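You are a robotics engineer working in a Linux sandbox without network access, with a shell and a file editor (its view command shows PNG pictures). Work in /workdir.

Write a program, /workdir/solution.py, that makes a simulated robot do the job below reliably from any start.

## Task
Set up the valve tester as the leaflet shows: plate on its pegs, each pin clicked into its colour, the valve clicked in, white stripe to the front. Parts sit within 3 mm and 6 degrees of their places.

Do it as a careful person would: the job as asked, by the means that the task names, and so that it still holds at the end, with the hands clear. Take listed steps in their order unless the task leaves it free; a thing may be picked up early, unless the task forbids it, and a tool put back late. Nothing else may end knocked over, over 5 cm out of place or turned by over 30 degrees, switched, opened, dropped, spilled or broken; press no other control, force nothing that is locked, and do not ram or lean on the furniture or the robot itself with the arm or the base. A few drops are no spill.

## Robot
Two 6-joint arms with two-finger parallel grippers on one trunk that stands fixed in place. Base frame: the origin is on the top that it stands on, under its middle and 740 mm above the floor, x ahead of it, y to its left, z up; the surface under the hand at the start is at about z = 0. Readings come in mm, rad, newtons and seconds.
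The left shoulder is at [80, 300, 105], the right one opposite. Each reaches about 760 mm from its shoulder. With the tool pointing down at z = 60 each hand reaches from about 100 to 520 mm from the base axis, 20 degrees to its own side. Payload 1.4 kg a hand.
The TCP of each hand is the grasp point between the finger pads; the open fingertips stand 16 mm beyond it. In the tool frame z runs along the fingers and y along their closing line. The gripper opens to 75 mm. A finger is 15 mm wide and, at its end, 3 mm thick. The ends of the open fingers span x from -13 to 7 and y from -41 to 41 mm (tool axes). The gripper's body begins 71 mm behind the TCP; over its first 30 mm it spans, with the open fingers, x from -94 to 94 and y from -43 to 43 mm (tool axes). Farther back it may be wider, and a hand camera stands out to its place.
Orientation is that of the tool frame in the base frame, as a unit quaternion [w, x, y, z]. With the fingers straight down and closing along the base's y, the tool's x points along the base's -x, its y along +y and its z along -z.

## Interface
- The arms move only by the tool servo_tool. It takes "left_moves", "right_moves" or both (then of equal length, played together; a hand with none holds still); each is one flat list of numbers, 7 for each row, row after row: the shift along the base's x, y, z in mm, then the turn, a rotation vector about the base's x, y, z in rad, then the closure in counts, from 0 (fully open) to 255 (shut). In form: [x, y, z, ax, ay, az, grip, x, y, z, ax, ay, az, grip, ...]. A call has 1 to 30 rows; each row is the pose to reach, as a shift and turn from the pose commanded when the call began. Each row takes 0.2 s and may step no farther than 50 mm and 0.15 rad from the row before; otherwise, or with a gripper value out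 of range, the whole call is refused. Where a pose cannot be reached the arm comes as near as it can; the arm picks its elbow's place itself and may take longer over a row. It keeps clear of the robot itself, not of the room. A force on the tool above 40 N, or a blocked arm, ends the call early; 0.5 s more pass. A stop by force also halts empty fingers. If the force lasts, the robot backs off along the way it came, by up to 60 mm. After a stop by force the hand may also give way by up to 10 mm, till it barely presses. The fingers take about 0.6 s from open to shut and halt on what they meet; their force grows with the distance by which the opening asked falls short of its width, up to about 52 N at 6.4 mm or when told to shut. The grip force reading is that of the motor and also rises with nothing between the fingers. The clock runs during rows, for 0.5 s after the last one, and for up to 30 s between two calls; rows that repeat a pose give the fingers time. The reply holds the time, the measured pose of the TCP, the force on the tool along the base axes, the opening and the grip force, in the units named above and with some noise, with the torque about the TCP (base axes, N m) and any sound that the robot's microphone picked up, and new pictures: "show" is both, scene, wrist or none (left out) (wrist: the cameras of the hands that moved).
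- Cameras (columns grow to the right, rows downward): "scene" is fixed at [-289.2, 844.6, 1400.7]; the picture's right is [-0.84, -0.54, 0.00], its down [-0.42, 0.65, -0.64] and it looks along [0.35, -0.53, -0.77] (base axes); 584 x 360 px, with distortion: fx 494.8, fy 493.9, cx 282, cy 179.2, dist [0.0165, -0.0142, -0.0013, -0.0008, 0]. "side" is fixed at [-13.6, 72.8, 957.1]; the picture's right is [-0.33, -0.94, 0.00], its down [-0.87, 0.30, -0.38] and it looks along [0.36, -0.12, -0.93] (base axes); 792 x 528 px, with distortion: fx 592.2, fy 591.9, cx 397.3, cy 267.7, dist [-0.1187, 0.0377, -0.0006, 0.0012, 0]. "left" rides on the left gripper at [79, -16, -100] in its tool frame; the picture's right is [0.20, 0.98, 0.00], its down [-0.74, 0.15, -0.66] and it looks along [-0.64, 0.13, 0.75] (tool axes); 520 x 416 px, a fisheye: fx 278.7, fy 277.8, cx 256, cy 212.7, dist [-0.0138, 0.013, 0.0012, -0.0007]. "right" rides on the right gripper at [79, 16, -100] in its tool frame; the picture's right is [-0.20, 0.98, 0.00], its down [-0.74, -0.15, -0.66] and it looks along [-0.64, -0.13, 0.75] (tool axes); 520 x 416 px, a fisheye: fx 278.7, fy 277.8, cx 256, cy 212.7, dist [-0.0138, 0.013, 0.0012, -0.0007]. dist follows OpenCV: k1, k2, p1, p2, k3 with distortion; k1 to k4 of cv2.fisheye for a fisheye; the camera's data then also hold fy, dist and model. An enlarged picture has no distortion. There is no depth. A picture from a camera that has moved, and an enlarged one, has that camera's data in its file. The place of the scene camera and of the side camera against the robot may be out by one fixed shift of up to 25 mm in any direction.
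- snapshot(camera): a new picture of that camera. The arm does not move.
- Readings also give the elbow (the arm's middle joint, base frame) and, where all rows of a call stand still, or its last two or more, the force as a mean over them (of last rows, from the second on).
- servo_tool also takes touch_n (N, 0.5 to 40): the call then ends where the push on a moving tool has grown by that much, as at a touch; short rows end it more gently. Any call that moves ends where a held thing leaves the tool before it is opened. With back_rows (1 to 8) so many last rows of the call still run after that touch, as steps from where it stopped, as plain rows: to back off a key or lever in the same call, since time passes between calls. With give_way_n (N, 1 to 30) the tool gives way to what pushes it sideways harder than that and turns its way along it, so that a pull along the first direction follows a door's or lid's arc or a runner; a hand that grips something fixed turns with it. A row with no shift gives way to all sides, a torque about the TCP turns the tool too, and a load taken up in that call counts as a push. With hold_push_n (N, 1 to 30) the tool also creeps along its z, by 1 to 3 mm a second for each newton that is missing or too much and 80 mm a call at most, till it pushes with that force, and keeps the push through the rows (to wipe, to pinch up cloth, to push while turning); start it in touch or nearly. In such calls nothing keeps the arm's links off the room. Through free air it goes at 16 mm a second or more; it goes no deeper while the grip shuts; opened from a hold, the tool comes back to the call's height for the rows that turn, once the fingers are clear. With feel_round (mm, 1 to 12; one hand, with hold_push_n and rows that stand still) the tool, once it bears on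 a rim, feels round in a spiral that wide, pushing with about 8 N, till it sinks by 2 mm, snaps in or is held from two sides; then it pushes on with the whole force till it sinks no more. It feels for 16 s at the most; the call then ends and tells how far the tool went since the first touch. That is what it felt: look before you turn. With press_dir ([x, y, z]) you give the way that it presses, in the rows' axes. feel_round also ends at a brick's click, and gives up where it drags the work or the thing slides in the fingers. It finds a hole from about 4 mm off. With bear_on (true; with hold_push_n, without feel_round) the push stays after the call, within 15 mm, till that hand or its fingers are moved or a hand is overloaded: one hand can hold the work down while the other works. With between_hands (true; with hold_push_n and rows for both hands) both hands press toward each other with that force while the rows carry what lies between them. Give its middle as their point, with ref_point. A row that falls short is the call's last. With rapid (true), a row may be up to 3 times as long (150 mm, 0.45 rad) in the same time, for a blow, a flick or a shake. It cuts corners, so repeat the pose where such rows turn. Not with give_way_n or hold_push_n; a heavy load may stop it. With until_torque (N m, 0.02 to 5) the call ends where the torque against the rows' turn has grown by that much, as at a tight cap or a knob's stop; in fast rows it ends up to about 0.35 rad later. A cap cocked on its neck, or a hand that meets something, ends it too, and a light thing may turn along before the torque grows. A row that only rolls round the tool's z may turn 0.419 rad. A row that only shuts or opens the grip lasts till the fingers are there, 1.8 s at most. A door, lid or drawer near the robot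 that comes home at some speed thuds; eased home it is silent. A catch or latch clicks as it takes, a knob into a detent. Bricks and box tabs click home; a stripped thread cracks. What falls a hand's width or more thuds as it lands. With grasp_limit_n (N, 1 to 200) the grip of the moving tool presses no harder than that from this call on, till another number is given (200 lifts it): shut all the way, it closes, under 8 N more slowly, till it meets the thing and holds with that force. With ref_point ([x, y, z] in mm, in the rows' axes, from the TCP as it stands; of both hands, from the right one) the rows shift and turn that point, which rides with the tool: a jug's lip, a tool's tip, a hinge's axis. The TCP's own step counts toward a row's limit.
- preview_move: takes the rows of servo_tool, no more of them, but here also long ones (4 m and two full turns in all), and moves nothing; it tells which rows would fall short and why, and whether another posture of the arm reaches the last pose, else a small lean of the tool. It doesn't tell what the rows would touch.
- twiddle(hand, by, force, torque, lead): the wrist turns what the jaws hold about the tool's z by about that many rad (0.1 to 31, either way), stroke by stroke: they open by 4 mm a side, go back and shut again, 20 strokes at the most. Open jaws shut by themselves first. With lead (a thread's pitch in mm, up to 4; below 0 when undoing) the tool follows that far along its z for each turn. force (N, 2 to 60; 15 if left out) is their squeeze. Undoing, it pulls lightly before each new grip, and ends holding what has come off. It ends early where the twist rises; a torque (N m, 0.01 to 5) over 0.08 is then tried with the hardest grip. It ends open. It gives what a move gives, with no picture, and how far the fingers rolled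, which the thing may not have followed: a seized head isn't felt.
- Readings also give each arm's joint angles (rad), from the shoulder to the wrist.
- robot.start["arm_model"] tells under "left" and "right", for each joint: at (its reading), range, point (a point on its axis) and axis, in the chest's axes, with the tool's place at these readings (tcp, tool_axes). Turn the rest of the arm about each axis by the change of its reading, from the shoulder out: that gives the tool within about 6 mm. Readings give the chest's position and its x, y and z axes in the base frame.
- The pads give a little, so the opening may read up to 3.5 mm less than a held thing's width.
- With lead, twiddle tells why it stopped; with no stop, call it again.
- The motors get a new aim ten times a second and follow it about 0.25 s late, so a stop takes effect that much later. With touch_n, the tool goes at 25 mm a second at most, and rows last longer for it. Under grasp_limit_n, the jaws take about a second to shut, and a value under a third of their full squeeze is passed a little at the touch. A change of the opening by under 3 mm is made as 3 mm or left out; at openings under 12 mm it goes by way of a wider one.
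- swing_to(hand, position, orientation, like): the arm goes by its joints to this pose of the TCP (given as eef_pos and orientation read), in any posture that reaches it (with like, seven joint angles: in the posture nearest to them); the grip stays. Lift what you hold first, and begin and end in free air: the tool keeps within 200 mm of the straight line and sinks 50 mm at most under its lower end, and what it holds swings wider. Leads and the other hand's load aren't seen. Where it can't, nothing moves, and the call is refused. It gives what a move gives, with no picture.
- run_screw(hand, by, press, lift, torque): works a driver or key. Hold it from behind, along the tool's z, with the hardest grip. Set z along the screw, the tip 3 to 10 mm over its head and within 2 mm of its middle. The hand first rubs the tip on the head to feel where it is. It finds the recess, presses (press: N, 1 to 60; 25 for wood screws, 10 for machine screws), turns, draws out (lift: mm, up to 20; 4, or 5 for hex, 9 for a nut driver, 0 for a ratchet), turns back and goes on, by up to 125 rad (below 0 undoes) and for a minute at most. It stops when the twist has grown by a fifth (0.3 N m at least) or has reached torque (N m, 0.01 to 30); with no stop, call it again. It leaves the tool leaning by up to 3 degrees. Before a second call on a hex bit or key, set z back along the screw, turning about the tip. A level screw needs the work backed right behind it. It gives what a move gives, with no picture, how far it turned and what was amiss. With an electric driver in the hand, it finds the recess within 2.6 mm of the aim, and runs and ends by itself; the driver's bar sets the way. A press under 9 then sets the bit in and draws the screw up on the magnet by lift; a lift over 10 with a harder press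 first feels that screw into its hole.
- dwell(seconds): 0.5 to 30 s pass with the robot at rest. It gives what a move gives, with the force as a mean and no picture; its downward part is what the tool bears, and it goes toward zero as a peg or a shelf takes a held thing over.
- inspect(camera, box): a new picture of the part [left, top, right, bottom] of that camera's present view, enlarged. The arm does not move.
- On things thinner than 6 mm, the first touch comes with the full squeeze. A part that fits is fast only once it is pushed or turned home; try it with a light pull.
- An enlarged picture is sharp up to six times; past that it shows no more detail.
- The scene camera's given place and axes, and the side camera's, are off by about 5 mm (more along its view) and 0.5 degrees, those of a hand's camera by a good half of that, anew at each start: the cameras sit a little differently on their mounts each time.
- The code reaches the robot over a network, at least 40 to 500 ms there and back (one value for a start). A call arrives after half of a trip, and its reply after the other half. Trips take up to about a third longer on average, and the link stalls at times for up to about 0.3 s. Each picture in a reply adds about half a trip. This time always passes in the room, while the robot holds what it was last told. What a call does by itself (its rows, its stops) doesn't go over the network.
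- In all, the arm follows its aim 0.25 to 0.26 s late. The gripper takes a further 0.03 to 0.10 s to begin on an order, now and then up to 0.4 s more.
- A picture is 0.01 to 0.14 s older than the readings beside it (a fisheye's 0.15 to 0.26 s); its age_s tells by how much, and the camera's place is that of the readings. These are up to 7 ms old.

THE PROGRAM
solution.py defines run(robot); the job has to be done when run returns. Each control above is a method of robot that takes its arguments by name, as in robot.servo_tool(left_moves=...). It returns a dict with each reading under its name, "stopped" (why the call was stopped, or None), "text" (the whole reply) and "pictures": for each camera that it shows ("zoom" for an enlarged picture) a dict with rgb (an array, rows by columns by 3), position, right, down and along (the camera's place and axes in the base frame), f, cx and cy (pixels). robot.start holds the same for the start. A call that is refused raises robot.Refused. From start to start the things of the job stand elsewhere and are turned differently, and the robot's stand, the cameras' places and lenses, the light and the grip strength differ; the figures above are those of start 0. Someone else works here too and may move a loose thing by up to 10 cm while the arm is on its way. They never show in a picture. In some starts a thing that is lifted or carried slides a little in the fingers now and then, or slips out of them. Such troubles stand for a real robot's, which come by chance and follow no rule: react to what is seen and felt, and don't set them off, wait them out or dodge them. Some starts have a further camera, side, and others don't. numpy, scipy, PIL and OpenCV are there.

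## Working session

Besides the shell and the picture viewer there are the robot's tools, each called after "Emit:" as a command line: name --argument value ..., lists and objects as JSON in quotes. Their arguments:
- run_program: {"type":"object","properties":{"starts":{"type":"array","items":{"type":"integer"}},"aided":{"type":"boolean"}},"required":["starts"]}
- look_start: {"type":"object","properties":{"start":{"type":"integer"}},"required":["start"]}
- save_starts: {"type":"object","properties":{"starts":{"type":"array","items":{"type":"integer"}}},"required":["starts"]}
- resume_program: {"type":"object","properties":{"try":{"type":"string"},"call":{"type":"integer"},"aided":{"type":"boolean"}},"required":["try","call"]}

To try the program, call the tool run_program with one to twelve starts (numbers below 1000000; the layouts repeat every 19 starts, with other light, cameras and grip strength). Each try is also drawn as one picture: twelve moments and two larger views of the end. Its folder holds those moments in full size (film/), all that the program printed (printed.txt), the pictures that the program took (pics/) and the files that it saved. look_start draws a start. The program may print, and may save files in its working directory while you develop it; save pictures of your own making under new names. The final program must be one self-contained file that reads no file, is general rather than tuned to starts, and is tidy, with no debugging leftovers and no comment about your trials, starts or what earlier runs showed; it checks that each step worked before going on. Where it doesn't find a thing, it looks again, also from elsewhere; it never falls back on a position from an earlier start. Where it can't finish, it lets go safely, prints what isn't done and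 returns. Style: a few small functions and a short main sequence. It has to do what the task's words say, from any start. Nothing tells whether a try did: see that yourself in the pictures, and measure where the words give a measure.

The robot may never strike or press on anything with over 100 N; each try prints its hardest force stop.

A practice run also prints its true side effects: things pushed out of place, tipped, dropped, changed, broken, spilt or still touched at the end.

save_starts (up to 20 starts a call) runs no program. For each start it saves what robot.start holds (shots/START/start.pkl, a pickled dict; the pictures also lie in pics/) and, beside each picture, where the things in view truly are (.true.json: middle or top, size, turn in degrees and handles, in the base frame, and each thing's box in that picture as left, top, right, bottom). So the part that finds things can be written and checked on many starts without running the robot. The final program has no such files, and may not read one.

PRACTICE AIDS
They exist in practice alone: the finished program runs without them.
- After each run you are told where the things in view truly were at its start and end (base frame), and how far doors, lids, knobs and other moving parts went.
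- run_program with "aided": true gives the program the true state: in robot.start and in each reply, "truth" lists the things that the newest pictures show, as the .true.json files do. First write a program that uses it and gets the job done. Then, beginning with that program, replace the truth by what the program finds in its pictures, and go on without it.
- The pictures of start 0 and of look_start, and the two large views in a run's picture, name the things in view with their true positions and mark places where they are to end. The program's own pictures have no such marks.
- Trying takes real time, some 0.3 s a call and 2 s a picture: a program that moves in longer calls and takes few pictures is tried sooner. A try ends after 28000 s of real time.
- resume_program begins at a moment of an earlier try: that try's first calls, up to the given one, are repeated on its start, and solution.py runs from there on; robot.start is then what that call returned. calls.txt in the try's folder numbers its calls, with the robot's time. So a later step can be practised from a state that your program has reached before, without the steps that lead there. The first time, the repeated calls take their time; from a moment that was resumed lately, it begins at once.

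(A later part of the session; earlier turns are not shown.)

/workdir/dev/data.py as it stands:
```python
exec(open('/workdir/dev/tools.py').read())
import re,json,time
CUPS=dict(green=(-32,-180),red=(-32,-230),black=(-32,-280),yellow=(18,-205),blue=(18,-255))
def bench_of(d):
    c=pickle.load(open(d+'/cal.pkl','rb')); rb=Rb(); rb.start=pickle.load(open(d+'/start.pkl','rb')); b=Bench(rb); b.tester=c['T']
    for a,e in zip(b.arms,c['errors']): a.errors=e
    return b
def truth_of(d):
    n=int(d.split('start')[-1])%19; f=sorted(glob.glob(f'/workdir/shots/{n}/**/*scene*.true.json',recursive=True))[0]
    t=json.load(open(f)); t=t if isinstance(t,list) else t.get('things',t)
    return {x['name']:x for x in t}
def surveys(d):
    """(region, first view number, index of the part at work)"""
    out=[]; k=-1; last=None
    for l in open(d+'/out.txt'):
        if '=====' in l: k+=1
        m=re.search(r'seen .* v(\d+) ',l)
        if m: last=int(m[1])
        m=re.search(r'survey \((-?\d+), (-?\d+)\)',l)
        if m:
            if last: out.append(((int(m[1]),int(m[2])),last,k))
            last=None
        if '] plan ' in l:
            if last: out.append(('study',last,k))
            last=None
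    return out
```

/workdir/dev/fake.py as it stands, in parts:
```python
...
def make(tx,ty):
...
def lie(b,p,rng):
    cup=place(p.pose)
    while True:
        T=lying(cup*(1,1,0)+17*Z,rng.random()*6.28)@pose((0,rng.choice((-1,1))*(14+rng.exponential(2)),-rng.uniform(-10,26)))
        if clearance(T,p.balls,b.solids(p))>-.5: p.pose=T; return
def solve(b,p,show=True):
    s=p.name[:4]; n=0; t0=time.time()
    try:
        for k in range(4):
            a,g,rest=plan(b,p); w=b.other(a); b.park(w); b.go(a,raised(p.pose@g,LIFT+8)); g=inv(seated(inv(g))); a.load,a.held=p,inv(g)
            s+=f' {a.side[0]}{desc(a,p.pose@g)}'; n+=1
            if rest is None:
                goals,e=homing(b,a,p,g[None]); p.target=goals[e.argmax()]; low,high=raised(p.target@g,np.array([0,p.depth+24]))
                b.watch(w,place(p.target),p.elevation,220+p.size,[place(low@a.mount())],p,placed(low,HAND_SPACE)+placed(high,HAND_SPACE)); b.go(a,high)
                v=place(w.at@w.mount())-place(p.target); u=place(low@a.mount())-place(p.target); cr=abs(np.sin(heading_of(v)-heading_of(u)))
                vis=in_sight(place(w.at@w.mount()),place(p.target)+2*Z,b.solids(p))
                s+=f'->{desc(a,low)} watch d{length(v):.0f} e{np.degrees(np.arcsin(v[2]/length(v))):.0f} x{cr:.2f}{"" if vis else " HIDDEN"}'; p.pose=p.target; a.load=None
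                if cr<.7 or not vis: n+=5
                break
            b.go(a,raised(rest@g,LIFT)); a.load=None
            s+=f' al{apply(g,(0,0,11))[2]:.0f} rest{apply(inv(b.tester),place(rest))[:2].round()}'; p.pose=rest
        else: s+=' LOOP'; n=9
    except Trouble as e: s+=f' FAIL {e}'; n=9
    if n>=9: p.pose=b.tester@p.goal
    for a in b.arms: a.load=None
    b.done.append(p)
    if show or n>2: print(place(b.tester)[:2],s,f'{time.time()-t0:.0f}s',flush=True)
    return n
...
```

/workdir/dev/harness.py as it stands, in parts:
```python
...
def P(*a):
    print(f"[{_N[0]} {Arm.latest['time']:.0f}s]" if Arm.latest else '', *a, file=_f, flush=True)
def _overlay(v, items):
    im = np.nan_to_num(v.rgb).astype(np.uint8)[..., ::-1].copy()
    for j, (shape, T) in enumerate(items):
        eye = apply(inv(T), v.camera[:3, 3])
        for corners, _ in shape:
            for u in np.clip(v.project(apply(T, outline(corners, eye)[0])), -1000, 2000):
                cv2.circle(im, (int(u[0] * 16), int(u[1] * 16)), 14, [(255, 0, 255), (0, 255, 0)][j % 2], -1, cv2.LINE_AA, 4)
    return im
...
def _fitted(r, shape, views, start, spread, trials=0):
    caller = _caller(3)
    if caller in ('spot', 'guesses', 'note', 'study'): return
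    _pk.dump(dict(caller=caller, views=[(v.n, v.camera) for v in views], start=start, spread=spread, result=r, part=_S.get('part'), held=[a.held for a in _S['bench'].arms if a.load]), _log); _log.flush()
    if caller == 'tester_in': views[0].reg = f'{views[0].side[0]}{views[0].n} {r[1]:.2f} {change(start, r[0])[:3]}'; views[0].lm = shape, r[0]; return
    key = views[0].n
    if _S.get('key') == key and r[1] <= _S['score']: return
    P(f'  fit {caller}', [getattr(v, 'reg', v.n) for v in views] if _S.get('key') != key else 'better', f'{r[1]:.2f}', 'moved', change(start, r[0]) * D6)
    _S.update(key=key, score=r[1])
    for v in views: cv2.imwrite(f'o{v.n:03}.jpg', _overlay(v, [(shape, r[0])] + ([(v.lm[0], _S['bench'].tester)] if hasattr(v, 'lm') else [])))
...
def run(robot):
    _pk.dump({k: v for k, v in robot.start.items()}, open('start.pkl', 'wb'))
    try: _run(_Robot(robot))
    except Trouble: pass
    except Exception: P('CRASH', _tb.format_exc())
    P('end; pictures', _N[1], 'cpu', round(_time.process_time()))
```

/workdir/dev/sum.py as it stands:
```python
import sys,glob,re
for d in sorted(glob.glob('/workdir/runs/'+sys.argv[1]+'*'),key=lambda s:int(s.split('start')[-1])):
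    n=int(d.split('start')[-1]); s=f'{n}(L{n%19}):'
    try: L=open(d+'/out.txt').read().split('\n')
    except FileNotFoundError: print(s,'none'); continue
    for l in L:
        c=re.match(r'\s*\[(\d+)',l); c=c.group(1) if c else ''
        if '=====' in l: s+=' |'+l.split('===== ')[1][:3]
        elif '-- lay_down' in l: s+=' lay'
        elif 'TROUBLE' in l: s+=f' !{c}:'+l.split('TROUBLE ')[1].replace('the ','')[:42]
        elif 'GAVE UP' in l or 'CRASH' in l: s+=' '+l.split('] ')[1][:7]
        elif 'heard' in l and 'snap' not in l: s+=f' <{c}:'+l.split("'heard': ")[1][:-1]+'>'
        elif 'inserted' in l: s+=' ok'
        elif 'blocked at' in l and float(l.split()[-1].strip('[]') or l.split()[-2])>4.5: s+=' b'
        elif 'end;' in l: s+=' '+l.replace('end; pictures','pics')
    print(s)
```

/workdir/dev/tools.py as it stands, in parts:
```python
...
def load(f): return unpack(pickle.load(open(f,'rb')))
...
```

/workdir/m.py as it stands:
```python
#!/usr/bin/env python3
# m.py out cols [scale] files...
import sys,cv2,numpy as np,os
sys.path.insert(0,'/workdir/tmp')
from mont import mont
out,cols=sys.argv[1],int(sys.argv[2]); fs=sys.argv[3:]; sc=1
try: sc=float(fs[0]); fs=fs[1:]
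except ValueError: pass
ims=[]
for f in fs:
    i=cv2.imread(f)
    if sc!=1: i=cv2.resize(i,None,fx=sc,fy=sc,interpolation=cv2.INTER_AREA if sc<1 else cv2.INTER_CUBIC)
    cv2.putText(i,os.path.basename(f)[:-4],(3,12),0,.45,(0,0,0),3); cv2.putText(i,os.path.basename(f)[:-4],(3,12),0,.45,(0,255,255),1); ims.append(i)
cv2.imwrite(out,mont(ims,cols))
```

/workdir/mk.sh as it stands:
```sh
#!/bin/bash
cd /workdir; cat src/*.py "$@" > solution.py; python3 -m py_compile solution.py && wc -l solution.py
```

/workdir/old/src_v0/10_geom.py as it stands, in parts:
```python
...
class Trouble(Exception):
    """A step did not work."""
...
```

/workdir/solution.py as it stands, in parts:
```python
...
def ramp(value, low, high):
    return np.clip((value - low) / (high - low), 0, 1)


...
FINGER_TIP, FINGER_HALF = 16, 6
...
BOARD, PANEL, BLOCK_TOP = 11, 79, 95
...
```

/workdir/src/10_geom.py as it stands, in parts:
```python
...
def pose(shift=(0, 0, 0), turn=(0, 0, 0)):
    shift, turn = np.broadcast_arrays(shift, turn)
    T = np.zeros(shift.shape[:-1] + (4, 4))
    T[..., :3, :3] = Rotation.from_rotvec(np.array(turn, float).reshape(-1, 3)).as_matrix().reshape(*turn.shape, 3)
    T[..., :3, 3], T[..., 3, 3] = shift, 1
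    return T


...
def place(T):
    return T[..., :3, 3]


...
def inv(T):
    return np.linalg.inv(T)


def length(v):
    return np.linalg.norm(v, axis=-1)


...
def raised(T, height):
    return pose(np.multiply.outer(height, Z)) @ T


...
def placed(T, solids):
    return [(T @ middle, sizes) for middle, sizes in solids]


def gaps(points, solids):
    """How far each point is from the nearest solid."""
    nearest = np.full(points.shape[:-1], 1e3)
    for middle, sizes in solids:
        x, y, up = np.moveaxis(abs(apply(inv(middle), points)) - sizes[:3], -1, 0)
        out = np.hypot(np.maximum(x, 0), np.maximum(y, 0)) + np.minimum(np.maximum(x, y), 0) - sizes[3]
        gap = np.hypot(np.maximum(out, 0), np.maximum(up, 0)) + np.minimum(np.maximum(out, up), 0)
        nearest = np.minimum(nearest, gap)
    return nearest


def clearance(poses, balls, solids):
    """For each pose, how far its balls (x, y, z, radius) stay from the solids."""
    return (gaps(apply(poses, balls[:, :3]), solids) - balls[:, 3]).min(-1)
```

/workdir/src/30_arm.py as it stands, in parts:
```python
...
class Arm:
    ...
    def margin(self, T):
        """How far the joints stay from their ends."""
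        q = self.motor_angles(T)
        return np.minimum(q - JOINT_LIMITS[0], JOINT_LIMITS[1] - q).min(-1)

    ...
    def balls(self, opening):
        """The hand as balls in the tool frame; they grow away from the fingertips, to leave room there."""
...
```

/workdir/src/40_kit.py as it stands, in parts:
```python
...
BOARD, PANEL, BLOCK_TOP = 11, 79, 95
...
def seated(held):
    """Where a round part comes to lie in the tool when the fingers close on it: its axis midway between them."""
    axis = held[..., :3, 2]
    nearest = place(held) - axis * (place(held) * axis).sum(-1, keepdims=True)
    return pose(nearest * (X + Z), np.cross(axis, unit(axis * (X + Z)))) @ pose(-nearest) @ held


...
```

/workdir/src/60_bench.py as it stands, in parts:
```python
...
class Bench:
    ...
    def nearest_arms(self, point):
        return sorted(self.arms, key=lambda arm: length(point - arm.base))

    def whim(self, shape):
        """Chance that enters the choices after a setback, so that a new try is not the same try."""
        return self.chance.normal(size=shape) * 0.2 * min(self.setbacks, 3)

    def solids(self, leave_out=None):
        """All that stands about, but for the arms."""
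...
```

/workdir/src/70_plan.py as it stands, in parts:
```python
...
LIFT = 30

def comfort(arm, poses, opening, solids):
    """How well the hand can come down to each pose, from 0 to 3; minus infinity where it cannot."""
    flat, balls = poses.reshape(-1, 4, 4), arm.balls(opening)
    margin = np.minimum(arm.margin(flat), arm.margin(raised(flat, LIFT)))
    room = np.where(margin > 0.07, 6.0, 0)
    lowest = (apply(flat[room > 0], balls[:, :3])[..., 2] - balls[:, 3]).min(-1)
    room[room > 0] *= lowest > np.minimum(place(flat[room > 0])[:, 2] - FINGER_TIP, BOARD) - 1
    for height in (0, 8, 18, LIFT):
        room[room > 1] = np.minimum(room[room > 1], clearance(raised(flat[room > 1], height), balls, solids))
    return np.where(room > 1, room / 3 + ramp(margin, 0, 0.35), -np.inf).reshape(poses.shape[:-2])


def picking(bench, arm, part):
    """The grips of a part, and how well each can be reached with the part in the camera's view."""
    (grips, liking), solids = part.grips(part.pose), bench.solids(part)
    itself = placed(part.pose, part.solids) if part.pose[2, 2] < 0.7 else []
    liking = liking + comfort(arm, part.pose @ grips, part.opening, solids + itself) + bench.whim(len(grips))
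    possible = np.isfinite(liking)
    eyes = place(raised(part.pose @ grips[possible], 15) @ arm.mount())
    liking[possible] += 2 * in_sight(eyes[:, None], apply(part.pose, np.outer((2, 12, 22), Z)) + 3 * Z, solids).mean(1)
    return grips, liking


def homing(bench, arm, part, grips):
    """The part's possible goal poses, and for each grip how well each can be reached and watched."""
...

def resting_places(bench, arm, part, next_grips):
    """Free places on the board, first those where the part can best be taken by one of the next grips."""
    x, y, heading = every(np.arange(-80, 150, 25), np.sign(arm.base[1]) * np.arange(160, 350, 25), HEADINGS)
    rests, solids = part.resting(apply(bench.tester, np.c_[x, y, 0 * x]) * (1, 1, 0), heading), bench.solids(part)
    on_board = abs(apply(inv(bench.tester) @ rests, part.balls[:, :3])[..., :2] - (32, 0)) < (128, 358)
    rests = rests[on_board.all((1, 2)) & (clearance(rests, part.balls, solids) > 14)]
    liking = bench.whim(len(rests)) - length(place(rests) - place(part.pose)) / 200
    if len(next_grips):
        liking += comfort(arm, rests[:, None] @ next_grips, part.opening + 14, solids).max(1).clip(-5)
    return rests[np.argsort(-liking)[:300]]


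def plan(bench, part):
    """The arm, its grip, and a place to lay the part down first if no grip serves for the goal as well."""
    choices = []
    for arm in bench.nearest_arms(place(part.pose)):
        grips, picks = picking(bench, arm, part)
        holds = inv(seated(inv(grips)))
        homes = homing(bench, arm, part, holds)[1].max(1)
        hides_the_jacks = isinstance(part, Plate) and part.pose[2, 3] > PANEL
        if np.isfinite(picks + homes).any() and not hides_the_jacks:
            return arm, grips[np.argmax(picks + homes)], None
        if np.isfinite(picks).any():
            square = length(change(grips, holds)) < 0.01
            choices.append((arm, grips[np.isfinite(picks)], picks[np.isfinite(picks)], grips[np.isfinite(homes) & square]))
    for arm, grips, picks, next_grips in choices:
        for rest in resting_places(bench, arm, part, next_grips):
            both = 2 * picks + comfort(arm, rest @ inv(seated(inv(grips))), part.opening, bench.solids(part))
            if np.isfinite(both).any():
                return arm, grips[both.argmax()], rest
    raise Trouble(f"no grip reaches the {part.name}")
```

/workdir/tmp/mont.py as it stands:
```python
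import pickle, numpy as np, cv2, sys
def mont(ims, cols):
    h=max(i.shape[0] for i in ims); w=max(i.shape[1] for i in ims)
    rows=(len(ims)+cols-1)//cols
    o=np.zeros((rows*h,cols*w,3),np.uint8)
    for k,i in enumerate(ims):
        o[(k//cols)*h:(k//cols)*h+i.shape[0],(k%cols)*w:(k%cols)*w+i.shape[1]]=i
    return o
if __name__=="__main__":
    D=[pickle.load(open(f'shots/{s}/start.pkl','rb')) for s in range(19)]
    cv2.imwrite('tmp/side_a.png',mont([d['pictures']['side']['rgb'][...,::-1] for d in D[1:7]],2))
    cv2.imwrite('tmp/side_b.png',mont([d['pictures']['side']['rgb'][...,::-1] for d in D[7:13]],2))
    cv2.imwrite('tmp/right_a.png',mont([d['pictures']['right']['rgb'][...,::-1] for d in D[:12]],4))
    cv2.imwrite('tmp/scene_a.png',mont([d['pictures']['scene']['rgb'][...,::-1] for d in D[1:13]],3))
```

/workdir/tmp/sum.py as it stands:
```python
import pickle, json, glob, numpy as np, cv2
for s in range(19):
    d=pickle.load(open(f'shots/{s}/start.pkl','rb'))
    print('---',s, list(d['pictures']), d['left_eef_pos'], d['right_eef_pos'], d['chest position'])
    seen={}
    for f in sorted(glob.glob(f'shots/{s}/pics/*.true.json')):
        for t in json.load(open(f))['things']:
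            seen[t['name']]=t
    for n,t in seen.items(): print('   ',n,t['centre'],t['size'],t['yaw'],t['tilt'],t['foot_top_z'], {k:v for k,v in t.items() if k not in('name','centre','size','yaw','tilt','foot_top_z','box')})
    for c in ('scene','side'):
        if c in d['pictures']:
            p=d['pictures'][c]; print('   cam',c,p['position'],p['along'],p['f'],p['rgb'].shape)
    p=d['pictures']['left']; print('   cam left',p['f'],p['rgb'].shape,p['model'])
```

```bash
cd /workdir && cat > tmp/t17.py <<'E'
__name__='x'
exec(open('/workdir/dev/fake.py').read())
import cProfile,pstats
rng=np.random.default_rng(0)
b=make(312,-25); p=b.parts[1]; lie(b,p,rng)
cProfile.run('solve(b,p)','tmp/prof'); pstats.Stats('tmp/prof').sort_stats('cumtime').print_stats(14)
E
python3 tmp/t17.py | cut -c1-150 | tail -28
python3 - <<'E'
exec(open('/workdir/dev/data.py').read())
for n in range(19):
    t=truth_of(f'x_start{n}'); c=np.array(t['card valve tester']['centre'][:2])-(37,0); s=f'{n} {c} '
    for k,v in CUPS.items():
        q=t.get(k+' pin')
        if q and q['centre'][2]<25: s+=f"{k} {np.array(q['centre'][:2])-c-v} yaw {q['yaw']} | "
    print(s)
E
```

```text
[275. -25.] blue r[t-33 h-131 m0.39]->[t57 h15 m0.70] watch d250 e19 x0.99 4s
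Fri Dec 25 18:22:42 2026    tmp/prof

         158421 function calls (158411 primitive calls) in 3.741 seconds

   Ordered by: cumulative time
   List reduced from 227 to 14 due to restriction <14>

   ncalls  tottime  percall  cumtime  percall filename:lineno(function)
        1    0.000    0.000    3.741    3.741 {built-in method builtins.exec}
        1    0.000    0.000    3.741    3.741 <string>:1(<module>)
        1    0.000    0.000    3.741    3.741 <string>:20(solve)
       58    2.223    0.038    3.438    0.059 <string>:99(gaps)
       53    0.005    0.000    3.007    0.057 <string>:110(clearance)
        1    0.000    0.000    2.160    2.160 <string>:990(plan)
        3    0.006    0.002    2.145    0.715 <string>:944(comfort)
        2    0.001    0.001    1.818    0.909 <string>:967(homing)
        3    0.003    0.001    1.041    0.347 <string>:782(go)
     1802    0.957    0.001    0.972    0.001 <string>:41(apply)
        1    0.001    0.001    0.515    0.515 <string>:841(watch)
        5    0.007    0.001    0.475    0.095 <string>:934(in_sight)
        1    0.000    0.000    0.383    0.383 <string>:956(picking)
       69    0.002    0.000    0.134    0.002 <string>:408(arc)


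0 [325. -25.] green [-15.   1.] yaw 35.0 | red [-10.  16.] yaw 102.0 | 
1 [325.  25.] green [-10.  21.] yaw -2.0 | yellow [-22.   1.] yaw -95.0 | blue [-18.   7.] yaw 4.0 | 
2 [325. -75.] green [-11. -22.] yaw 27.0 | black [-16.  21.] yaw -56.0 | blue [ 10. -11.] yaw 115.0 | 
3 [325.  25.] black [  2. -20.] yaw 40.0 | 
4 [325.  25.] green [-19. -20.] yaw 38.0 | 
5 [275.  25.] 
6 [325.  25.] blue [ -4. -21.] yaw 6.0 | 
7 [275.  25.] yellow [-15.  -7.] yaw -35.0 | 
8 [325. -25.] 
9 [275. -75.] green [14. 14.] yaw 69.0 | 
10 [275. -25.] red [14. 12.] yaw 128.0 | blue [-17.  -4.] yaw -32.0 | 
11 [325. -75.] green [  9. -11.] yaw -9.0 | black [ 6. 19.] yaw 33.0 | 
12 [275.  25.] black [-16.  -9.] yaw -102.0 | blue [-17. -15.] yaw 36.0 | 
13 [325.  25.] black [-11. -10.] yaw -97.0 | 
14 [275.  25.] green [21. 15.] yaw 21.0 | black [16. -3.] yaw 6.0 | 
15 [325. -25.] yellow [-2. 15.] yaw 145.0 | 
16 [325. -25.] black [17. 17.] yaw 37.0 | yellow [ 11. -10.] yaw 124.0 | 
17 [325.  75.] green [-17. -15.] yaw 10.0 | blue [-19.  12.] yaw 20.0 | 
18 [275. -25.] yellow [-11.  14.] yaw 168.0 | 
```

```bash
cd /workdir && python3 - <<'E'
def sub(f,a,b,n=1):
    s=open(f).read(); assert s.count(a)>=1,(f,a); open(f,'w').write(s.replace(a,b,n))
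f='src/10_geom.py'
s=open(f).read(); i=s.index('def gaps'); j=s.index('def clearance')
open(f,'w').write(s[:i]+'''def gaps(points, solids):
    """How far each point is from the nearest solid; below zero inside one."""
    def beyond(a, b):
        return np.sqrt(np.maximum(a, 0)**2 + np.maximum(b, 0)**2) + np.minimum(np.maximum(a, b), 0)
    columns = np.vstack([points.reshape(-1, 3).T, np.ones(points.size // 3)], dtype=np.float32)
    nearest = np.full(columns.shape[1], 1e3, np.float32)
    for middle, sizes in solids:
        x, y, up = abs(np.float32(inv(middle)[:3]) @ columns) - np.float32(sizes[:3, None])
        nearest = np.minimum(nearest, beyond(beyond(x, y) - np.float32(sizes[3]), up))
    return nearest.reshape(points.shape[:-1])


'''+s[j:])
f='src/70_plan.py'
s=open(f).read(); i=s.index('def plan(')
open(f,'w').write(s[:i]+'''def plan(bench, part):
    """The arm, its grip, and a place to lay the part down first if no grip serves for the goal as well."""
    choices = []
    for arm in bench.nearest_arms(place(part.pose)):
        grips, picks = picking(bench, arm, part)
        grips, picks = grips[np.isfinite(picks)], picks[np.isfinite(picks)]
        if len(grips):
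            holds = inv(seated(inv(grips)))
            both = picks + homing(bench, arm, part, holds)[1].max(1)
            hides_the_jacks = isinstance(part, Plate) and part.pose[2, 3] > PANEL
            if np.isfinite(both).any() and not hides_the_jacks:
                return arm, grips[both.argmax()], None
            choices.append((arm, grips, holds, picks))
    for arm, grips, holds, picks in choices:
        for rest in resting_places(bench, arm, part):
            both = 2 * picks + comfort(arm, rest @ holds, part.opening, bench.solids(part))
            if np.isfinite(both).any():
                return arm, grips[both.argmax()], rest
    raise Trouble(f"no grip reaches the {part.name}")

''')
sub(f,'''def resting_places(bench, arm, part, next_grips):
    """Free places on the board, first those where the part can best be taken by one of the next grips."""
''','''def resting_places(bench, arm, part):
    """Free places on the board, first those where the part can best be taken in a grip that serves for its goal."""
''')
sub(f,'''    liking = bench.whim(len(rests)) - length(place(rests) - place(part.pose)) / 200
    if len(next_grips):
        liking += comfort(arm, rests[:, None] @ next_grips, part.opening + 14, solids).max(1).clip(-5)
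''','''    grips, liking = part.grips(rests[0])
    liking = liking + homing(bench, arm, part, grips)[1].max(1)
    next_grips = grips[np.argsort(-liking)[:np.clip(np.isfinite(liking).sum(), 1, 12)]]
    liking = comfort(arm, rests[:, None] @ next_grips, part.opening + 14, solids).max(1).clip(-5)
    liking += bench.whim(len(rests)) - length(place(rests) - place(part.pose)) / 200
''')
sub('dev/fake.py',"    if n>=9:","    if n>=9: pickle.dump(dict(tester=b.tester,cups=b.cups,poses=[q.pose for q in b.parts],k=b.parts.index(p)),open(f'/workdir/tmp/fail_{int(b.tester[0,3])}_{int(b.tester[1,3])}_{p.name[:3]}.pkl','wb'))\n    if n>=9:")
E
export OMP_NUM_THREADS=1 OPENBLAS_NUM_THREADS=1; (time python3 dev/fake.py 312 0) > tmp/f1.txt 2>&1 & (time python3 dev/fake.py 362 1) > tmp/f2.txt 2>&1; wait; cat tmp/f1.txt tmp/f2.txt
```

```text
[275. -25.] blue r[t-25 h-28 m0.18] al-20 rest[  20. -310.] r[t0 h90 m0.56] al9 rest[  20. -310.] r[t-25 h-75 m0.38]->[t65 h30 m0.62] watch d250 e19 x0.92 9s
[275.  75.] yell FAIL no grip reaches the yellow pin 0s
[[1, 1, 1, 2, 2, 2, 1], [1, 3, 2, 1, 1, 1, 1], [1, 1, 2, 1, 2, 1, 1], [1, 1, 1, 9, 1, 1, 1]]

real	0m49.294s
user	0m45.255s
sys	0m1.502s
[325.  75.] blue FAIL no grip reaches the blue pin 0s
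[[1, 1, 2, 2, 1, 1, 1], [1, 2, 2, 1, 2, 1, 1], [1, 2, 1, 2, 1, 1, 1], [1, 9, 2, 2, 1, 1, 1]]

real	0m49.544s
user	0m44.645s
sys	0m1.574s
```

```bash
cd /workdir && cat > tmp/t18.py <<'E'
__name__='x'
exec(open('/workdir/dev/fake.py').read())
ims=[]
for f in sorted(glob.glob('tmp/fail_*.pkl')):
    s=pickle.load(open(f,'rb')); b=make(312,0); b.tester=s['tester']; b.cups=s['cups']
    for q,T in zip(b.parts,s['poses']): q.pose=T
    p=b.parts[s['k']]; c=place(p.pose)
    x,y=np.meshgrid(np.arange(90,-90,-.4),np.arange(90,-90,-.4),indexing='ij'); P=np.stack([x+c[0],y+c[1],0*x+17],-1)
    im=np.zeros(x.shape+(3,),np.uint8); im[gaps(P,b.solids(p))<0]=200; im[gaps(P+25*Z,b.solids(p))<0]=(0,200,200); im[gaps(P,placed(p.pose,p.solids))<0]=(0,0,255); ims.append(im)
    G,l=p.grips(p.pose); a=b.arms[1]; T=p.pose@G
    for op in (21,17,14):
        room=np.min([clearance(raised(T,h),a.balls(op),b.solids()) for h in (0,8,18,30)],0); ok=a.margin(T)>.07; i=np.argsort(-np.where(ok,room,-99))[:4]
        print(f,op,ok.sum(),room[i],place(G[i])[:,2])
cv2.imwrite('tmp/a.png',np.hstack(ims))
E
python3 tmp/t18.py
```

```text
tmp/fail_275_75_yel.pkl 21 324 [-0.25 -0.3  -0.48 -0.57] [-25.61  16.11  14.15  21.  ]
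tmp/fail_275_75_yel.pkl 17 324 [0.78 0.65 0.54 0.47] [33.33 26.   20.22 16.11]
tmp/fail_275_75_yel.pkl 14 324 [ 0.95  0.88  0.53 -0.27] [ 26.    20.22  24.   -25.61]
tmp/fail_325_75_blu.pkl 21 336 [-0.38 -0.79 -1.11 -1.22] [ 9.   -8.   -4.89 12.11]
tmp/fail_325_75_blu.pkl 17 336 [-0.57 -0.81 -1.22 -1.25] [ 9.   -8.   12.11  9.  ]
tmp/fail_325_75_blu.pkl 14 336 [-0.57 -0.79 -0.82 -1.04] [9.   2.39 9.   9.  ]
```

View /workdir/tmp/a.png

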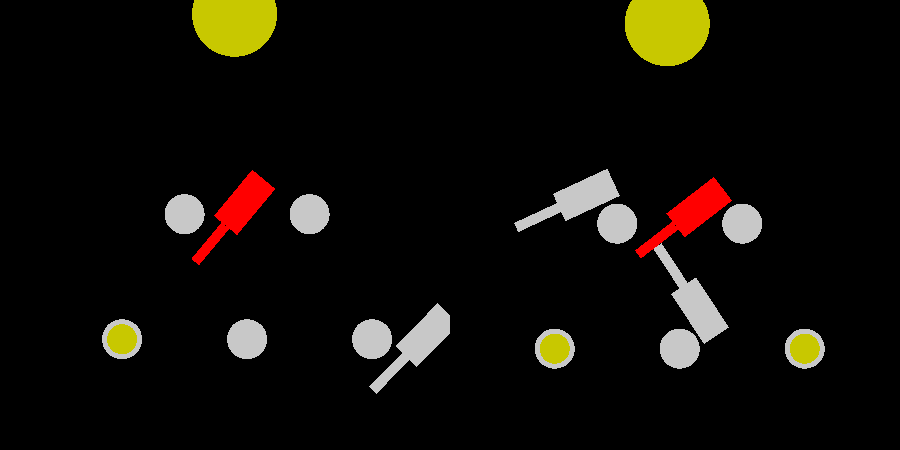

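```bash
cd /workdir && python3 - <<'E'
def sub(f,a,b,n=1):
    s=open(f).read(); assert s.count(a)>=1,(f,a); open(f,'w').write(s.replace(a,b,n))
f='src/70_plan.py'
s=open(f).read(); i=s.index('def comfort'); j=s.index('def picking')
open(f,'w').write(s[:i]+'''def comfort(arm, poses, opening, solids, least_room=1):
    """How well the hand can come down to each pose, from 0 to 3; minus infinity where it cannot."""
    flat, balls = poses.reshape(-1, 4, 4), arm.balls(opening)
    margin = np.minimum(arm.margin(flat), arm.margin(raised(flat, LIFT)))
    lowest = flat[:, 2, 3] + (flat[:, 2, :3] @ balls[:, :3].T - balls[:, 3]).min(-1)
    room = np.where((margin > 0.07) & (lowest > np.minimum(flat[:, 2, 3] - FINGER_TIP, BOARD) - 1), 6.0, -np.inf)
    for height in (0, 8, 18, LIFT):
        free = room > least_room
        room[free] = np.minimum(room[free], clearance(raised(flat[free], height), balls, solids))
    return np.where(room > least_room, room / 3 + ramp(margin, 0, 0.35), -np.inf).reshape(poses.shape[:-2])


'''+s[j:])
sub(f,"    liking = liking + comfort(arm, part.pose @ grips, part.opening, solids + itself) + bench.whim(len(grips))\n",
"""    ease = comfort(arm, part.pose @ grips, part.opening, solids + itself, max(1 - 1.5 * bench.setbacks, -2))
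    liking = liking + ease + bench.whim(len(grips))
""")
f='dev/harness.py'
sub(f,"    if caller in ('spot',","    if caller == 'sight_fingers':\n        P('  fingers', views[0].side, views[0].n, f'{r[1]:.2f}', place(inv(start) @ r[0])); cv2.imwrite(f'o{views[0].n:03}.jpg', _overlay(views[0], [(shape, r[0])])); return\n    if caller in ('spot',")
E
./mk.sh dev/harness.py && python3 -c "import ast;ast.parse(open('solution.py').read())"
```

```text
1290 solution.py
```

Emit:
run_program --starts '[119,117,114]'

```text
start 119: the program ran to its end; ended at 1568 s after 654 calls; force stops 0; side effects: none; picture: runs/017_start119/film.png
truly, at the start (base frame, mm): punched test plate middle [305.0, 271.0, 21.0], turned -162.0 degrees; red pin middle [242.0, -205.0, 34.0], turned -90.0 degrees; blue pin middle [292.0, -230.0, 34.0], turned -90.0 degrees; black pin middle [242.0, -255.0, 34.0], turned -90.0 degrees; green pin middle [242.0, -155.0, 34.0], turned -90.0 degrees; yellow pin middle [292.0, -180.0, 34.0], turned -90.0 degrees; red based valve middle [372.0, -200.0, 67.0], turned -65.0 degrees; card valve tester middle [312.0, 25.0, 58.0], turned -90.0 degrees; blue job board middle [307.0, 25.0, 16.0], turned -90.0 degrees; valve tester leaflet middle [564.0, 32.0, 133.0], turned -88.0 degrees
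truly, at the end (base frame, mm): punched test plate middle [274.0, 26.0, 105.0], turned -90.0 degrees; red pin middle [300.0, 90.0, 101.0], turned -46.0 degrees; blue pin middle [248.0, 64.0, 101.0], turned -60.0 degrees; black pin middle [248.0, 12.0, 101.0], turned -60.0 degrees; green pin middle [300.0, -14.0, 101.0], turned -76.0 degrees; yellow pin middle [293.0, -180.0, 34.0], turned -90.0 degrees; red based valve middle [362.0, -53.0, 135.0], turned -91.0 degrees; card valve tester middle [312.0, 25.0, 58.0], turned -90.0 degrees; blue job board middle [307.0, 25.0, 16.0], turned -90.0 degrees; valve tester leaflet middle [564.0, 32.0, 133.0], turned -88.0 degrees
Setback: the blue pin does not sit in its place.
Setback: the blue pin is not to be seen.
Setback: the blue pin is not to be seen.
Setback: the blue pin is not to be seen.
Setback: the blue pin is not to be seen.
Setback: the left camera does not make out the place of the yellow pin.
Setback: the left camera does not make out the place of the yellow pin.
Setback: the left camera does not make out the place of the yellow pin.
Setback: the left camera does not make out the place of the yellow pin.
Setback: the left camera does not make out the place of the yellow pin.

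start 117: the program ran to its end; ended at 1569 s after 660 calls; force stops 0; side effects: none; picture: runs/017_start117/film.png
truly, at the start (base frame, mm): punched test plate middle [357.0, 287.0, 21.0], turned -86.0 degrees; red pin middle [292.0, -205.0, 34.0], turned -90.0 degrees; blue pin middle [342.0, -230.0, 34.0], turned -90.0 degrees; black pin middle [295.0, -275.0, 17.0], turned 40.0 degrees; green pin middle [292.0, -155.0, 34.0], turned -90.0 degrees; yellow pin middle [342.0, -180.0, 34.0], turned -90.0 degrees; red based valve middle [422.0, -200.0, 67.0], turned -65.0 degrees; card valve tester middle [362.0, 25.0, 58.0], turned -90.0 degrees; blue job board middle [357.0, 25.0, 16.0], turned -90.0 degrees; valve tester leaflet middle [618.0, -2.0, 133.0], turned -91.0 degrees
truly, at the end (base frame, mm): punched test plate middle [324.0, 25.0, 105.0], turned -90.0 degrees; red pin middle [350.0, 90.0, 101.0], turned -45.0 degrees; blue pin middle [298.0, 64.0, 101.0], turned -75.0 degrees; black pin middle [298.0, 12.0, 101.0], turned -163.0 degrees; green pin middle [350.0, -14.0, 101.0], turned -90.0 degrees; yellow pin middle [298.0, -40.0, 101.0], turned -90.0 degrees; red based valve middle [412.0, -53.0, 135.0], turned -90.0 degrees; card valve tester middle [362.0, 25.0, 58.0], turned -90.0 degrees; blue job board middle [357.0, 25.0, 16.0], turned -90.0 degrees
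Setback: the blue pin does not sit in its place.
Setback: the blue pin is not to be seen.
Setback: the blue pin is not to be seen.
Setback: the blue pin is not to be seen.
Setback: the blue pin is not to be seen.
Setback: the right hand cannot reach down.
Setback: the right hand cannot reach down.

start 114: the program ran to its end; ended at 1628 s after 713 calls; force stops 0; side effects: none; picture: runs/017_start114/film.png
truly, at the start (base frame, mm): punched test plate middle [353.0, 255.0, 21.0], turned -70.0 degrees; red pin middle [283.0, -239.0, 17.0], turned 102.0 degrees; blue pin middle [342.0, -280.0, 34.0], turned -90.0 degrees; black pin middle [292.0, -305.0, 34.0], turned -90.0 degrees; green pin middle [278.0, -204.0, 17.0], turned 35.0 degrees; yellow pin middle [342.0, -230.0, 34.0], turned -90.0 degrees; red based valve middle [422.0, -250.0, 67.0], turned -65.0 degrees; card valve tester middle [362.0, -25.0, 58.0], turned -90.0 degrees; blue job board middle [357.0, -25.0, 16.0], turned -90.0 degrees; valve tester leaflet middle [619.0, 1.0, 133.0], turned -92.0 degrees
truly, at the end (base frame, mm): punched test plate middle [325.0, -25.0, 105.0], turned -90.0 degrees; red pin middle [351.0, 40.0, 101.0], turned -89.0 degrees; blue pin middle [299.0, 14.0, 101.0], turned -75.0 degrees; black pin middle [299.0, -38.0, 101.0], turned -74.0 degrees; green pin middle [351.0, -64.0, 101.0], turned -147.0 degrees; yellow pin middle [299.0, -90.0, 101.0], turned -45.0 degrees; red based valve middle [413.0, -103.0, 135.0], turned -89.0 degrees; card valve tester middle [363.0, -25.0, 58.0], turned -90.0 degrees; blue job board middle [358.0, -25.0, 16.0], turned -90.0 degrees
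Setback: the blue pin does not sit in its place.
Setback: the blue pin is not to be seen.
Setback: the blue pin is not to be seen.
Setback: the blue pin is not to be seen.
Setback: the blue pin is not to be seen.
Setback: the red pin is not where it was.
Setback: the left camera does not make out the place of the yellow pin.
Setback: the left camera does not make out the place of the yellow pin.
Setback: something blocks the right hand.
Setback: the left camera does not make out the place of the black pin.
```

```bash
cd /workdir; python3 dev/sum.py 017; grep -v "^   \[" runs/017_start119/out.txt | cut -c1-190 | head -70
```

```text
114(L0): |pla ok |blu !134:blue pin does not sit in its place !210:blue pin is not to be seen !276:blue pin is not to be seen !342:blue pin is not to be seen !408:blue pin is not to be seen GAVE UP |red !419:red pin is not where it was lay ok |yel !524:left camera does not make out place of yel !529:left camera does not make out place of yel ok |gre b !563:something blocks right hand ok |bla !642:left camera does not make out place of bla ok |val ok [713 1628s] pics 228 cpu 358
117(L3): |pla ok |blu !124:blue pin does not sit in its place !206:blue pin is not to be seen !271:blue pin is not to be seen !341:blue pin is not to be seen !410:blue pin is not to be seen GAVE UP |red ok |yel ok |gre ok |bla !542:right hand cannot reach down !554:right hand cannot reach down b ok |val ok [660 1569s] pics 225 cpu 368
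119(L5): |pla ok |blu !129:blue pin does not sit in its place !203:blue pin is not to be seen !268:blue pin is not to be seen !333:blue pin is not to be seen !398:blue pin is not to be seen GAVE UP |red b ok |yel !464:left camera does not make out place of yel !469:left camera does not make out place of yel !474:left camera does not make out place of yel lay !512:left camera does not make out place of yel !517:left camera does not make out place of yel GAVE UP lay |gre ok |bla ok |val ok [654 1568s] pics 213 cpu 370
[3 4s]   fingers left 1 0.67 [-3.7  2.3 -0.4]
[6 9s]   fingers right 2 0.73 [0.4 1.9 3.8]
[34 63s] tester [289.4  22.8  95. ] -0.3
[38 69s]   seen plate v16 0.90 [321.2 269.3  10.1] z-axis [ -0.  -1. 100.] hd -73
[38 69s] survey (30, 250) 9.9s cups []
[43 90s]   seen blue pin v18 0.68 [ 308.  -233.8   30.6] z-axis [ -0.   0. 100.] hd 0
[43 90s]   seen red pin v18 0.80 [ 257.8 -208.4   30.5] z-axis [ -0.   0. 100.] hd -0
[43 90s]   seen yellow pin v18 0.74 [ 308.3 -181.3   30.1] z-axis [  0.  -0. 100.] hd 0
[43 90s]   seen green pin v18 0.72 [ 257.5 -158.5   30.7] z-axis [ -0.   0. 100.] hd 0
[43 90s]   seen black pin v18 0.71 [ 257.8 -258.7   30.7] z-axis [ -0.   0. 100.] hd -0
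[43 90s]   seen valve v18 0.65 [ 385.3 -204.7   28.4] z-axis [ -2.   1. 100.] hd 25
[43 90s] survey (10, -240) 9.1s cups [(308, -234), (258, -208), (308, -181), (258, -158), (258, -259)]
[43 90s] ===== plate
[48 107s]   STUDY plate v20 0.87 [319.6 270.9   9.8] z-axis [  0.  -1. 100.] hd -73
[48 107s] plan plate 0.1s left tool z [  1. -33. -94.] x [ -4.  94. -33.] grip [-2.8  0.8 22.1] rest None
[48 107s] -- pick
[53 126s]   fit pick [22] 0.89 moved [ 1.3 -3.1  1.1 -0.2 -0.6 -0.1]
[56 129s]   fit pick [23] 0.87 moved [-0.2 -1.1 -0.1  0.   0.  -0.2]
[60 137s] -- insert
[62 140s]   jacks 24 [-2.1  1.  -0.6 -0.1 -0.1  0.3]
[67 152s]   fit measure [25] 0.81 moved [1.6 0.4 0.  0.1 0.1 0. ]
[67 152s]      off [ 2.1 -0.2 21.8  0.3  0.2  0.3]
[67 152s] -- line_up
[69 155s]   fit measure [26] 0.83 moved [ 0.4  0.5 -0.2  0.   0.1  0.1]
[69 155s]      off [ 0.9  1.2 10.5  0.2  0.4  0.2]
[72 159s]   fit measure [27] 0.83 moved [-0.1 -0.1  0.3  0.1 -0.1 -0. ]
[72 159s]   fit measure better 0.83 moved [-0.2  0.1  0.3  0.1 -0.3 -0. ]
[72 159s]      off [-0.5  0.4 13.   0.  -0.2 -0.4]
[77 166s]   fit measure [28] 0.81 moved [-0.  -0.   0.   0.1  0.1 -0. ]
[77 166s]   fit measure better 0.82 moved [-0.1 -0.3  0.2  0.1  0.1  0. ]
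[77 166s]      off [-0.  -1.2 12.2 -0.1 -0.1 -0.1]
[80 171s]   fit measure [29] 0.80 moved [-0.5 -0.4 -0.2 -0.1  0.2 -0.1]
[80 171s]   fit measure better 0.81 moved [-0.6 -0.5 -0.1 -0.1  0.3 -0.1]
[80 171s]      off [-0.7 -0.7 13.3 -0.1  0.2 -0. ]
[85 177s]   fit measure [30] 0.78 moved [ 0.3 -0.  -0.3  0.1  0.1 -0.3]
[85 177s]      off [-0.4 -0.5  0.3 -0.   0.3 -0.2]
[85 177s] -- let_go
[88 182s]   fit check_place [31] 0.80 moved [-0.3 -0.3  0.  -0.1  0.4 -0.2]
[88 182s] inserted [-0.3 -0.3  0.  -0.1  0.4 -0.2]
[88 182s] ===== blue pin
[93 197s]   STUDY blue pin v32 0.69 [ 308.9 -235.7   30.4] z-axis [ -0.   0. 100.] hd -0
[93 197s] plan blue pin 0.3s right tool z [ 42.  -0. -91.] x [-91.  -0. -42.] grip [-4.2  0.  25. ] rest None
[93 197s] -- pick
[98 211s]   fit pick [34] 0.67 moved [-1.4  3.1 -0.4 -0.   0.   0. ]
[102 215s]   fit pick [35] 0.61 moved [ 0.4  0.3  0.2 -0.   0.  -0. ]
[106 222s] -- insert
[114 234s]   fit measure ['l37 1.00 [ 0.  -0.  -0.1]', 'r38 0.98 [-1.5  1.6 -0.4]'] 0.20 moved [-0.1 -0.   0.3  0.  -0.1  0. ]
[114 234s]      off [ 0.9 -2.1 32.6 -0.1 -0.   0.2]
[114 234s] -- line_up
[117 237s]   fit measure ['l39 0.99 [ 0.1 -0.2 -0.1]', 'r40 0.94 [-0.5  0.1  0.5]'] 0.15 moved [-0.5 -0.1  0.2 -0.3  0.7  0. ]
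[117 237s]   fit measure better 0.18 moved [-0.9 -0.1 -1.8 -0.7  1.3  0. ]
[117 237s]      off [-0.1 -0.8 21.  -1.   1.5 -0.2]
[125 249s] -- let_go
[129 252s]   fit check_place ['l41 0.62 [ 0.6 -0.  -0. ]', 'r42 0.67 [ 1.  -0.4  0.5]'] 0.23 moved [ 0.1 -0.1 -0.7 -0.   0.   0. ]
[129 252s] TROUBLE the blue pin does not sit in its place
[129 252s] -- back_off
[139 276s]   seen black pin v45 0.35 [325.1 -65.4 118. ] z-axis [ -0.  -0. 100.] hd 0
[139 276s] survey (20, 0) 9.1s cups [(308, -234), (258, -158), (258, -212), (310, -185), (258, -260)]
[143 292s] survey (-110, 130) 3.0s cups [(308, -234), (258, -158), (258, -212), (310, -185), (258, -260), (195, 15)]
[149 309s]   seen red pin v49 0.74 [ 259.1 -206.3   30.2] z-axis [ -0.  -0. 100.] hd 0
[149 309s]   seen yellow pin v49 0.65 [ 308.4 -181.2   30.9] z-axis [  0.  -0. 100.] hd -0
[149 309s]   seen green pin v49 0.74 [ 258.6 -155.8   30.5] z-axis [ -0.   0. 100.] hd 0
[149 309s] survey (-110, -130) 6.2s cups [(308, -234), (258, -260), (195, 15), (259, -206), (308, -181), (259, -156)]
[154 330s]   seen black pin v51 0.36 [411.  140.8  16.9] z-axis [100.  -4.   0.] hd -2
[154 330s] survey (30, 250) 3.2s cups [(308, -234), (258, -260), (195, 15), (259, -206), (308, -181), (259, -156)]
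[159 343s]   seen red pin v53 0.82 [ 257.9 -206.9   30.6] z-axis [ -0.   0. 100.] hd -0
[159 343s]   seen yellow pin v53 0.79 [ 307.5 -184.5   30.4] z-axis [ -0.   0. 100.] hd 0
[159 343s]   seen green pin v53 0.78 [ 257.4 -159.2   30.4] z-axis [  0.  -0. 100.] hd -0
[159 343s]   seen black pin v53 0.78 [ 257.8 -257.    30.8] z-axis [ -0.   0. 100.] hd 0
[159 343s]   seen valve v53 0.69 [ 385.4 -205.    28.2] z-axis [ -1.   0. 100.] hd 25
```

```bash
cd /workdir && d=runs/017_start119; ./m.py tmp/a.png 3 1 $d/o039.jpg $d/o040.jpg $d/o041.jpg $d/o042.jpg $d/o001.jpg $d/o035.jpg; grep -v "^   \[" runs/017_start119/out.txt | cut -c1-190 | sed -n '/===== red/,$p' | head -75
```

```text
[400 1122s] ===== red pin
[404 1131s]   STUDY red pin v157 0.78 [ 259.6 -209.1   29.7] z-axis [ -0.   0. 100.] hd -0
[404 1131s] plan red pin 0.3s right tool z [ 42.  -0. -91.] x [-91.  -0. -42.] grip [-4.2  0.  25. ] rest None
[404 1131s] -- pick
[409 1143s]   fit pick [159] 0.84 moved [-0.3  1.4  0.1 -0.   0.  -0. ]
[412 1146s]   fit pick [160] 0.82 moved [-0.3  0.8  0.3 -0.   0.  -0. ]
[416 1153s] -- insert
[423 1165s]   fit measure ['l162 0.99 [-0.  0.  0.]', 'r163 0.97 [-2.1  2.3 -1.4]'] 0.41 moved [-0.1  0.3  0.5 -0.2  0.3  0. ]
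[423 1165s]   fit measure better 0.54 moved [-2.  -0.9  2.   0.2 -0.3  0.1]
[423 1165s]      off [ 0.1 -3.5 28.3 -0.6  0.3 -0. ]
[423 1165s] -- line_up
[426 1167s]   fit measure ['l164 0.95 [-0.1  0.1  0. ]', 'r165 0.94 [ 0.4  0.3 -0.2]'] 0.52 moved [ 0.1  0.  -0.   0.2 -0.3 -0. ]
[426 1167s]      off [ 0.6 -0.7 21.2 -0.1 -0.2  0.1]
[434 1178s]      blocked at [0.6 0.2 6.1]
[438 1185s] -- let_go
[442 1189s]   fit check_place ['l166 0.75 [0.  0.3 0.2]', 'r167 0.73 [ 0.7 -0.4 -0.8]'] 0.68 moved [-0.4 -0.   0.   0.3  0.  -0.1]
[442 1189s] inserted [-0.4 -0.   0.   0.3  0.  -0.1]
[442 1189s] ===== yellow pin
[448 1204s]   STUDY yellow pin v168 0.72 [ 308.1 -181.5   29.7] z-axis [ -0.   0. 100.] hd -0
[448 1204s] plan yellow pin 0.4s right tool z [ 42.  -0. -91.] x [-91.  -0. -42.] grip [-4.2  0.  25. ] rest None
[448 1204s] -- pick
[453 1217s]   fit pick [170] 0.73 moved [ 0.6 -0.7  0.1 -0.  -0.  -0. ]
[458 1224s]   fit pick [171] 0.67 moved [ 0.1 -0.5  0.3 -0.   0.  -0. ]
[462 1230s] -- insert
[464 1235s] TROUBLE the left camera does not make out the place of the yellow pin
[464 1235s] -- back_off
[467 1243s] -- insert
[469 1248s] TROUBLE the left camera does not make out the place of the yellow pin
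[469 1248s] -- back_off
[472 1256s] -- insert
[474 1260s] TROUBLE the left camera does not make out the place of the yellow pin
[474 1260s] -- back_off
[476 1266s] -- lay_down
[487 1279s] -- let_go
[495 1295s]   STUDY yellow pin v175 0.75 [ 309.3 -183.    30. ] z-axis [ -0.   0. 100.] hd 0
[495 1295s] plan yellow pin 0.5s right tool z [ 37.  21. -91.] x [-78. -46. -42.] grip [-3.6 -2.1 25. ] rest None
[495 1295s] -- pick
[500 1308s]   fit pick [177] 0.76 moved [-1.4  1.3  0.3  0.   0.  -0. ]
[506 1315s]   fit pick [178] 0.73 moved [-0.4  0.5  0.2  0.   0.  -0. ]
[510 1322s] -- insert
[512 1326s] TROUBLE the left camera does not make out the place of the yellow pin
[512 1326s] -- back_off
[515 1333s] -- insert
[517 1338s] TROUBLE the left camera does not make out the place of the yellow pin
[517 1338s] GAVE UP yellow pin
[517 1338s] -- back_off
[519 1344s] -- lay_down
[530 1358s]      blocked at [ 0.2 -0.2  2.2]
[530 1358s] -- let_go
[533 1364s] ===== green pin
[538 1375s]   STUDY green pin v181 0.73 [ 259.8 -157.3   30.1] z-axis [ -0.   0. 100.] hd 0
[538 1375s]   seen black pin v181 0.62 [ 257.6 -157.3   32.2] z-axis [  0.   0. 100.] hd -0
[538 1375s] plan green pin 0.4s right tool z [ 42.  -0. -91.] x [-91.  -0. -42.] grip [-4.2  0.  25. ] rest None
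[538 1375s] -- pick
[543 1386s]   fit pick [183] 0.73 moved [-0.1 -0.4  0.4 -0.  -0.  -0. ]
[546 1389s]   fit pick [184] 0.61 moved [-0.6  0.3  0.1 -0.   0.  -0. ]
[550 1396s] -- insert
[558 1408s]   fit measure ['l186 0.96 [-0.2 -0.2 -0.2]', 'r187 0.98 [-0.2  1.1 -0.1]'] 0.29 moved [-0.5 -0.1  0.7 -0.3  1.2 -0. ]
[558 1408s]      off [-1.2 -0.8 28.2 -0.5  1.5  0.5]
[558 1408s] -- line_up
[561 1410s]   fit measure ['l188 0.88 [ 0.  -0.1  0. ]', 'r189 0.91 [-0.1  0.4  0.2]'] 0.25 moved [ 0.1  0.   0.3  0.1 -0.7  0. ]
[561 1410s]      off [-0.2  0.3 18.5 -0.4  0.4  0.6]
[569 1422s] -- let_go
[573 1426s]   fit check_place ['l190 0.64 [ 0.3 -0.2  0.2]', 'r191 0.70 [-0.2 -0.3  0. ]'] 0.38 moved [-0.2 -0.2 -0.2 -0.  -0.   0. ]
[573 1426s] inserted [-0.2 -0.2 -0.2 -0.  -0.   0. ]
[573 1426s] ===== black pin
[579 1441s]   STUDY black pin v192 0.77 [ 258.9 -260.3   29.6] z-axis [ -0.   0. 100.] hd -0
[579 1441s] plan black pin 0.4s right tool z [ 42.  -0. -91.] x [-91.  -0. -42.] grip [-4.2  0.  25. ] rest None
[579 1441s] -- pick
[585 1455s]   fit pick [194] 0.80 moved [ 0.5  2.3  0.2 -0.   0.  -0. ]
[588 1458s]   fit pick [195] 0.81 moved [-0.3  0.6  0.2 -0.   0.  -0. ]
[592 1465s] -- insert
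[600 1477s]   fit measure ['l197 0.99 [-0.   0.6  0.7]', 'r198 0.95 [-0.2  0.6  0.9]'] 0.40 moved [-0.3 -0.1  0.8 -0.4  0.6  0. ]
[600 1477s]   fit measure better 0.53 moved [-1.9 -0.5  1.7 -0.3 -0.2  0. ]
[600 1477s]      off [-2.2 -1.2 28.5 -0.5 -0.1  0.1]
```

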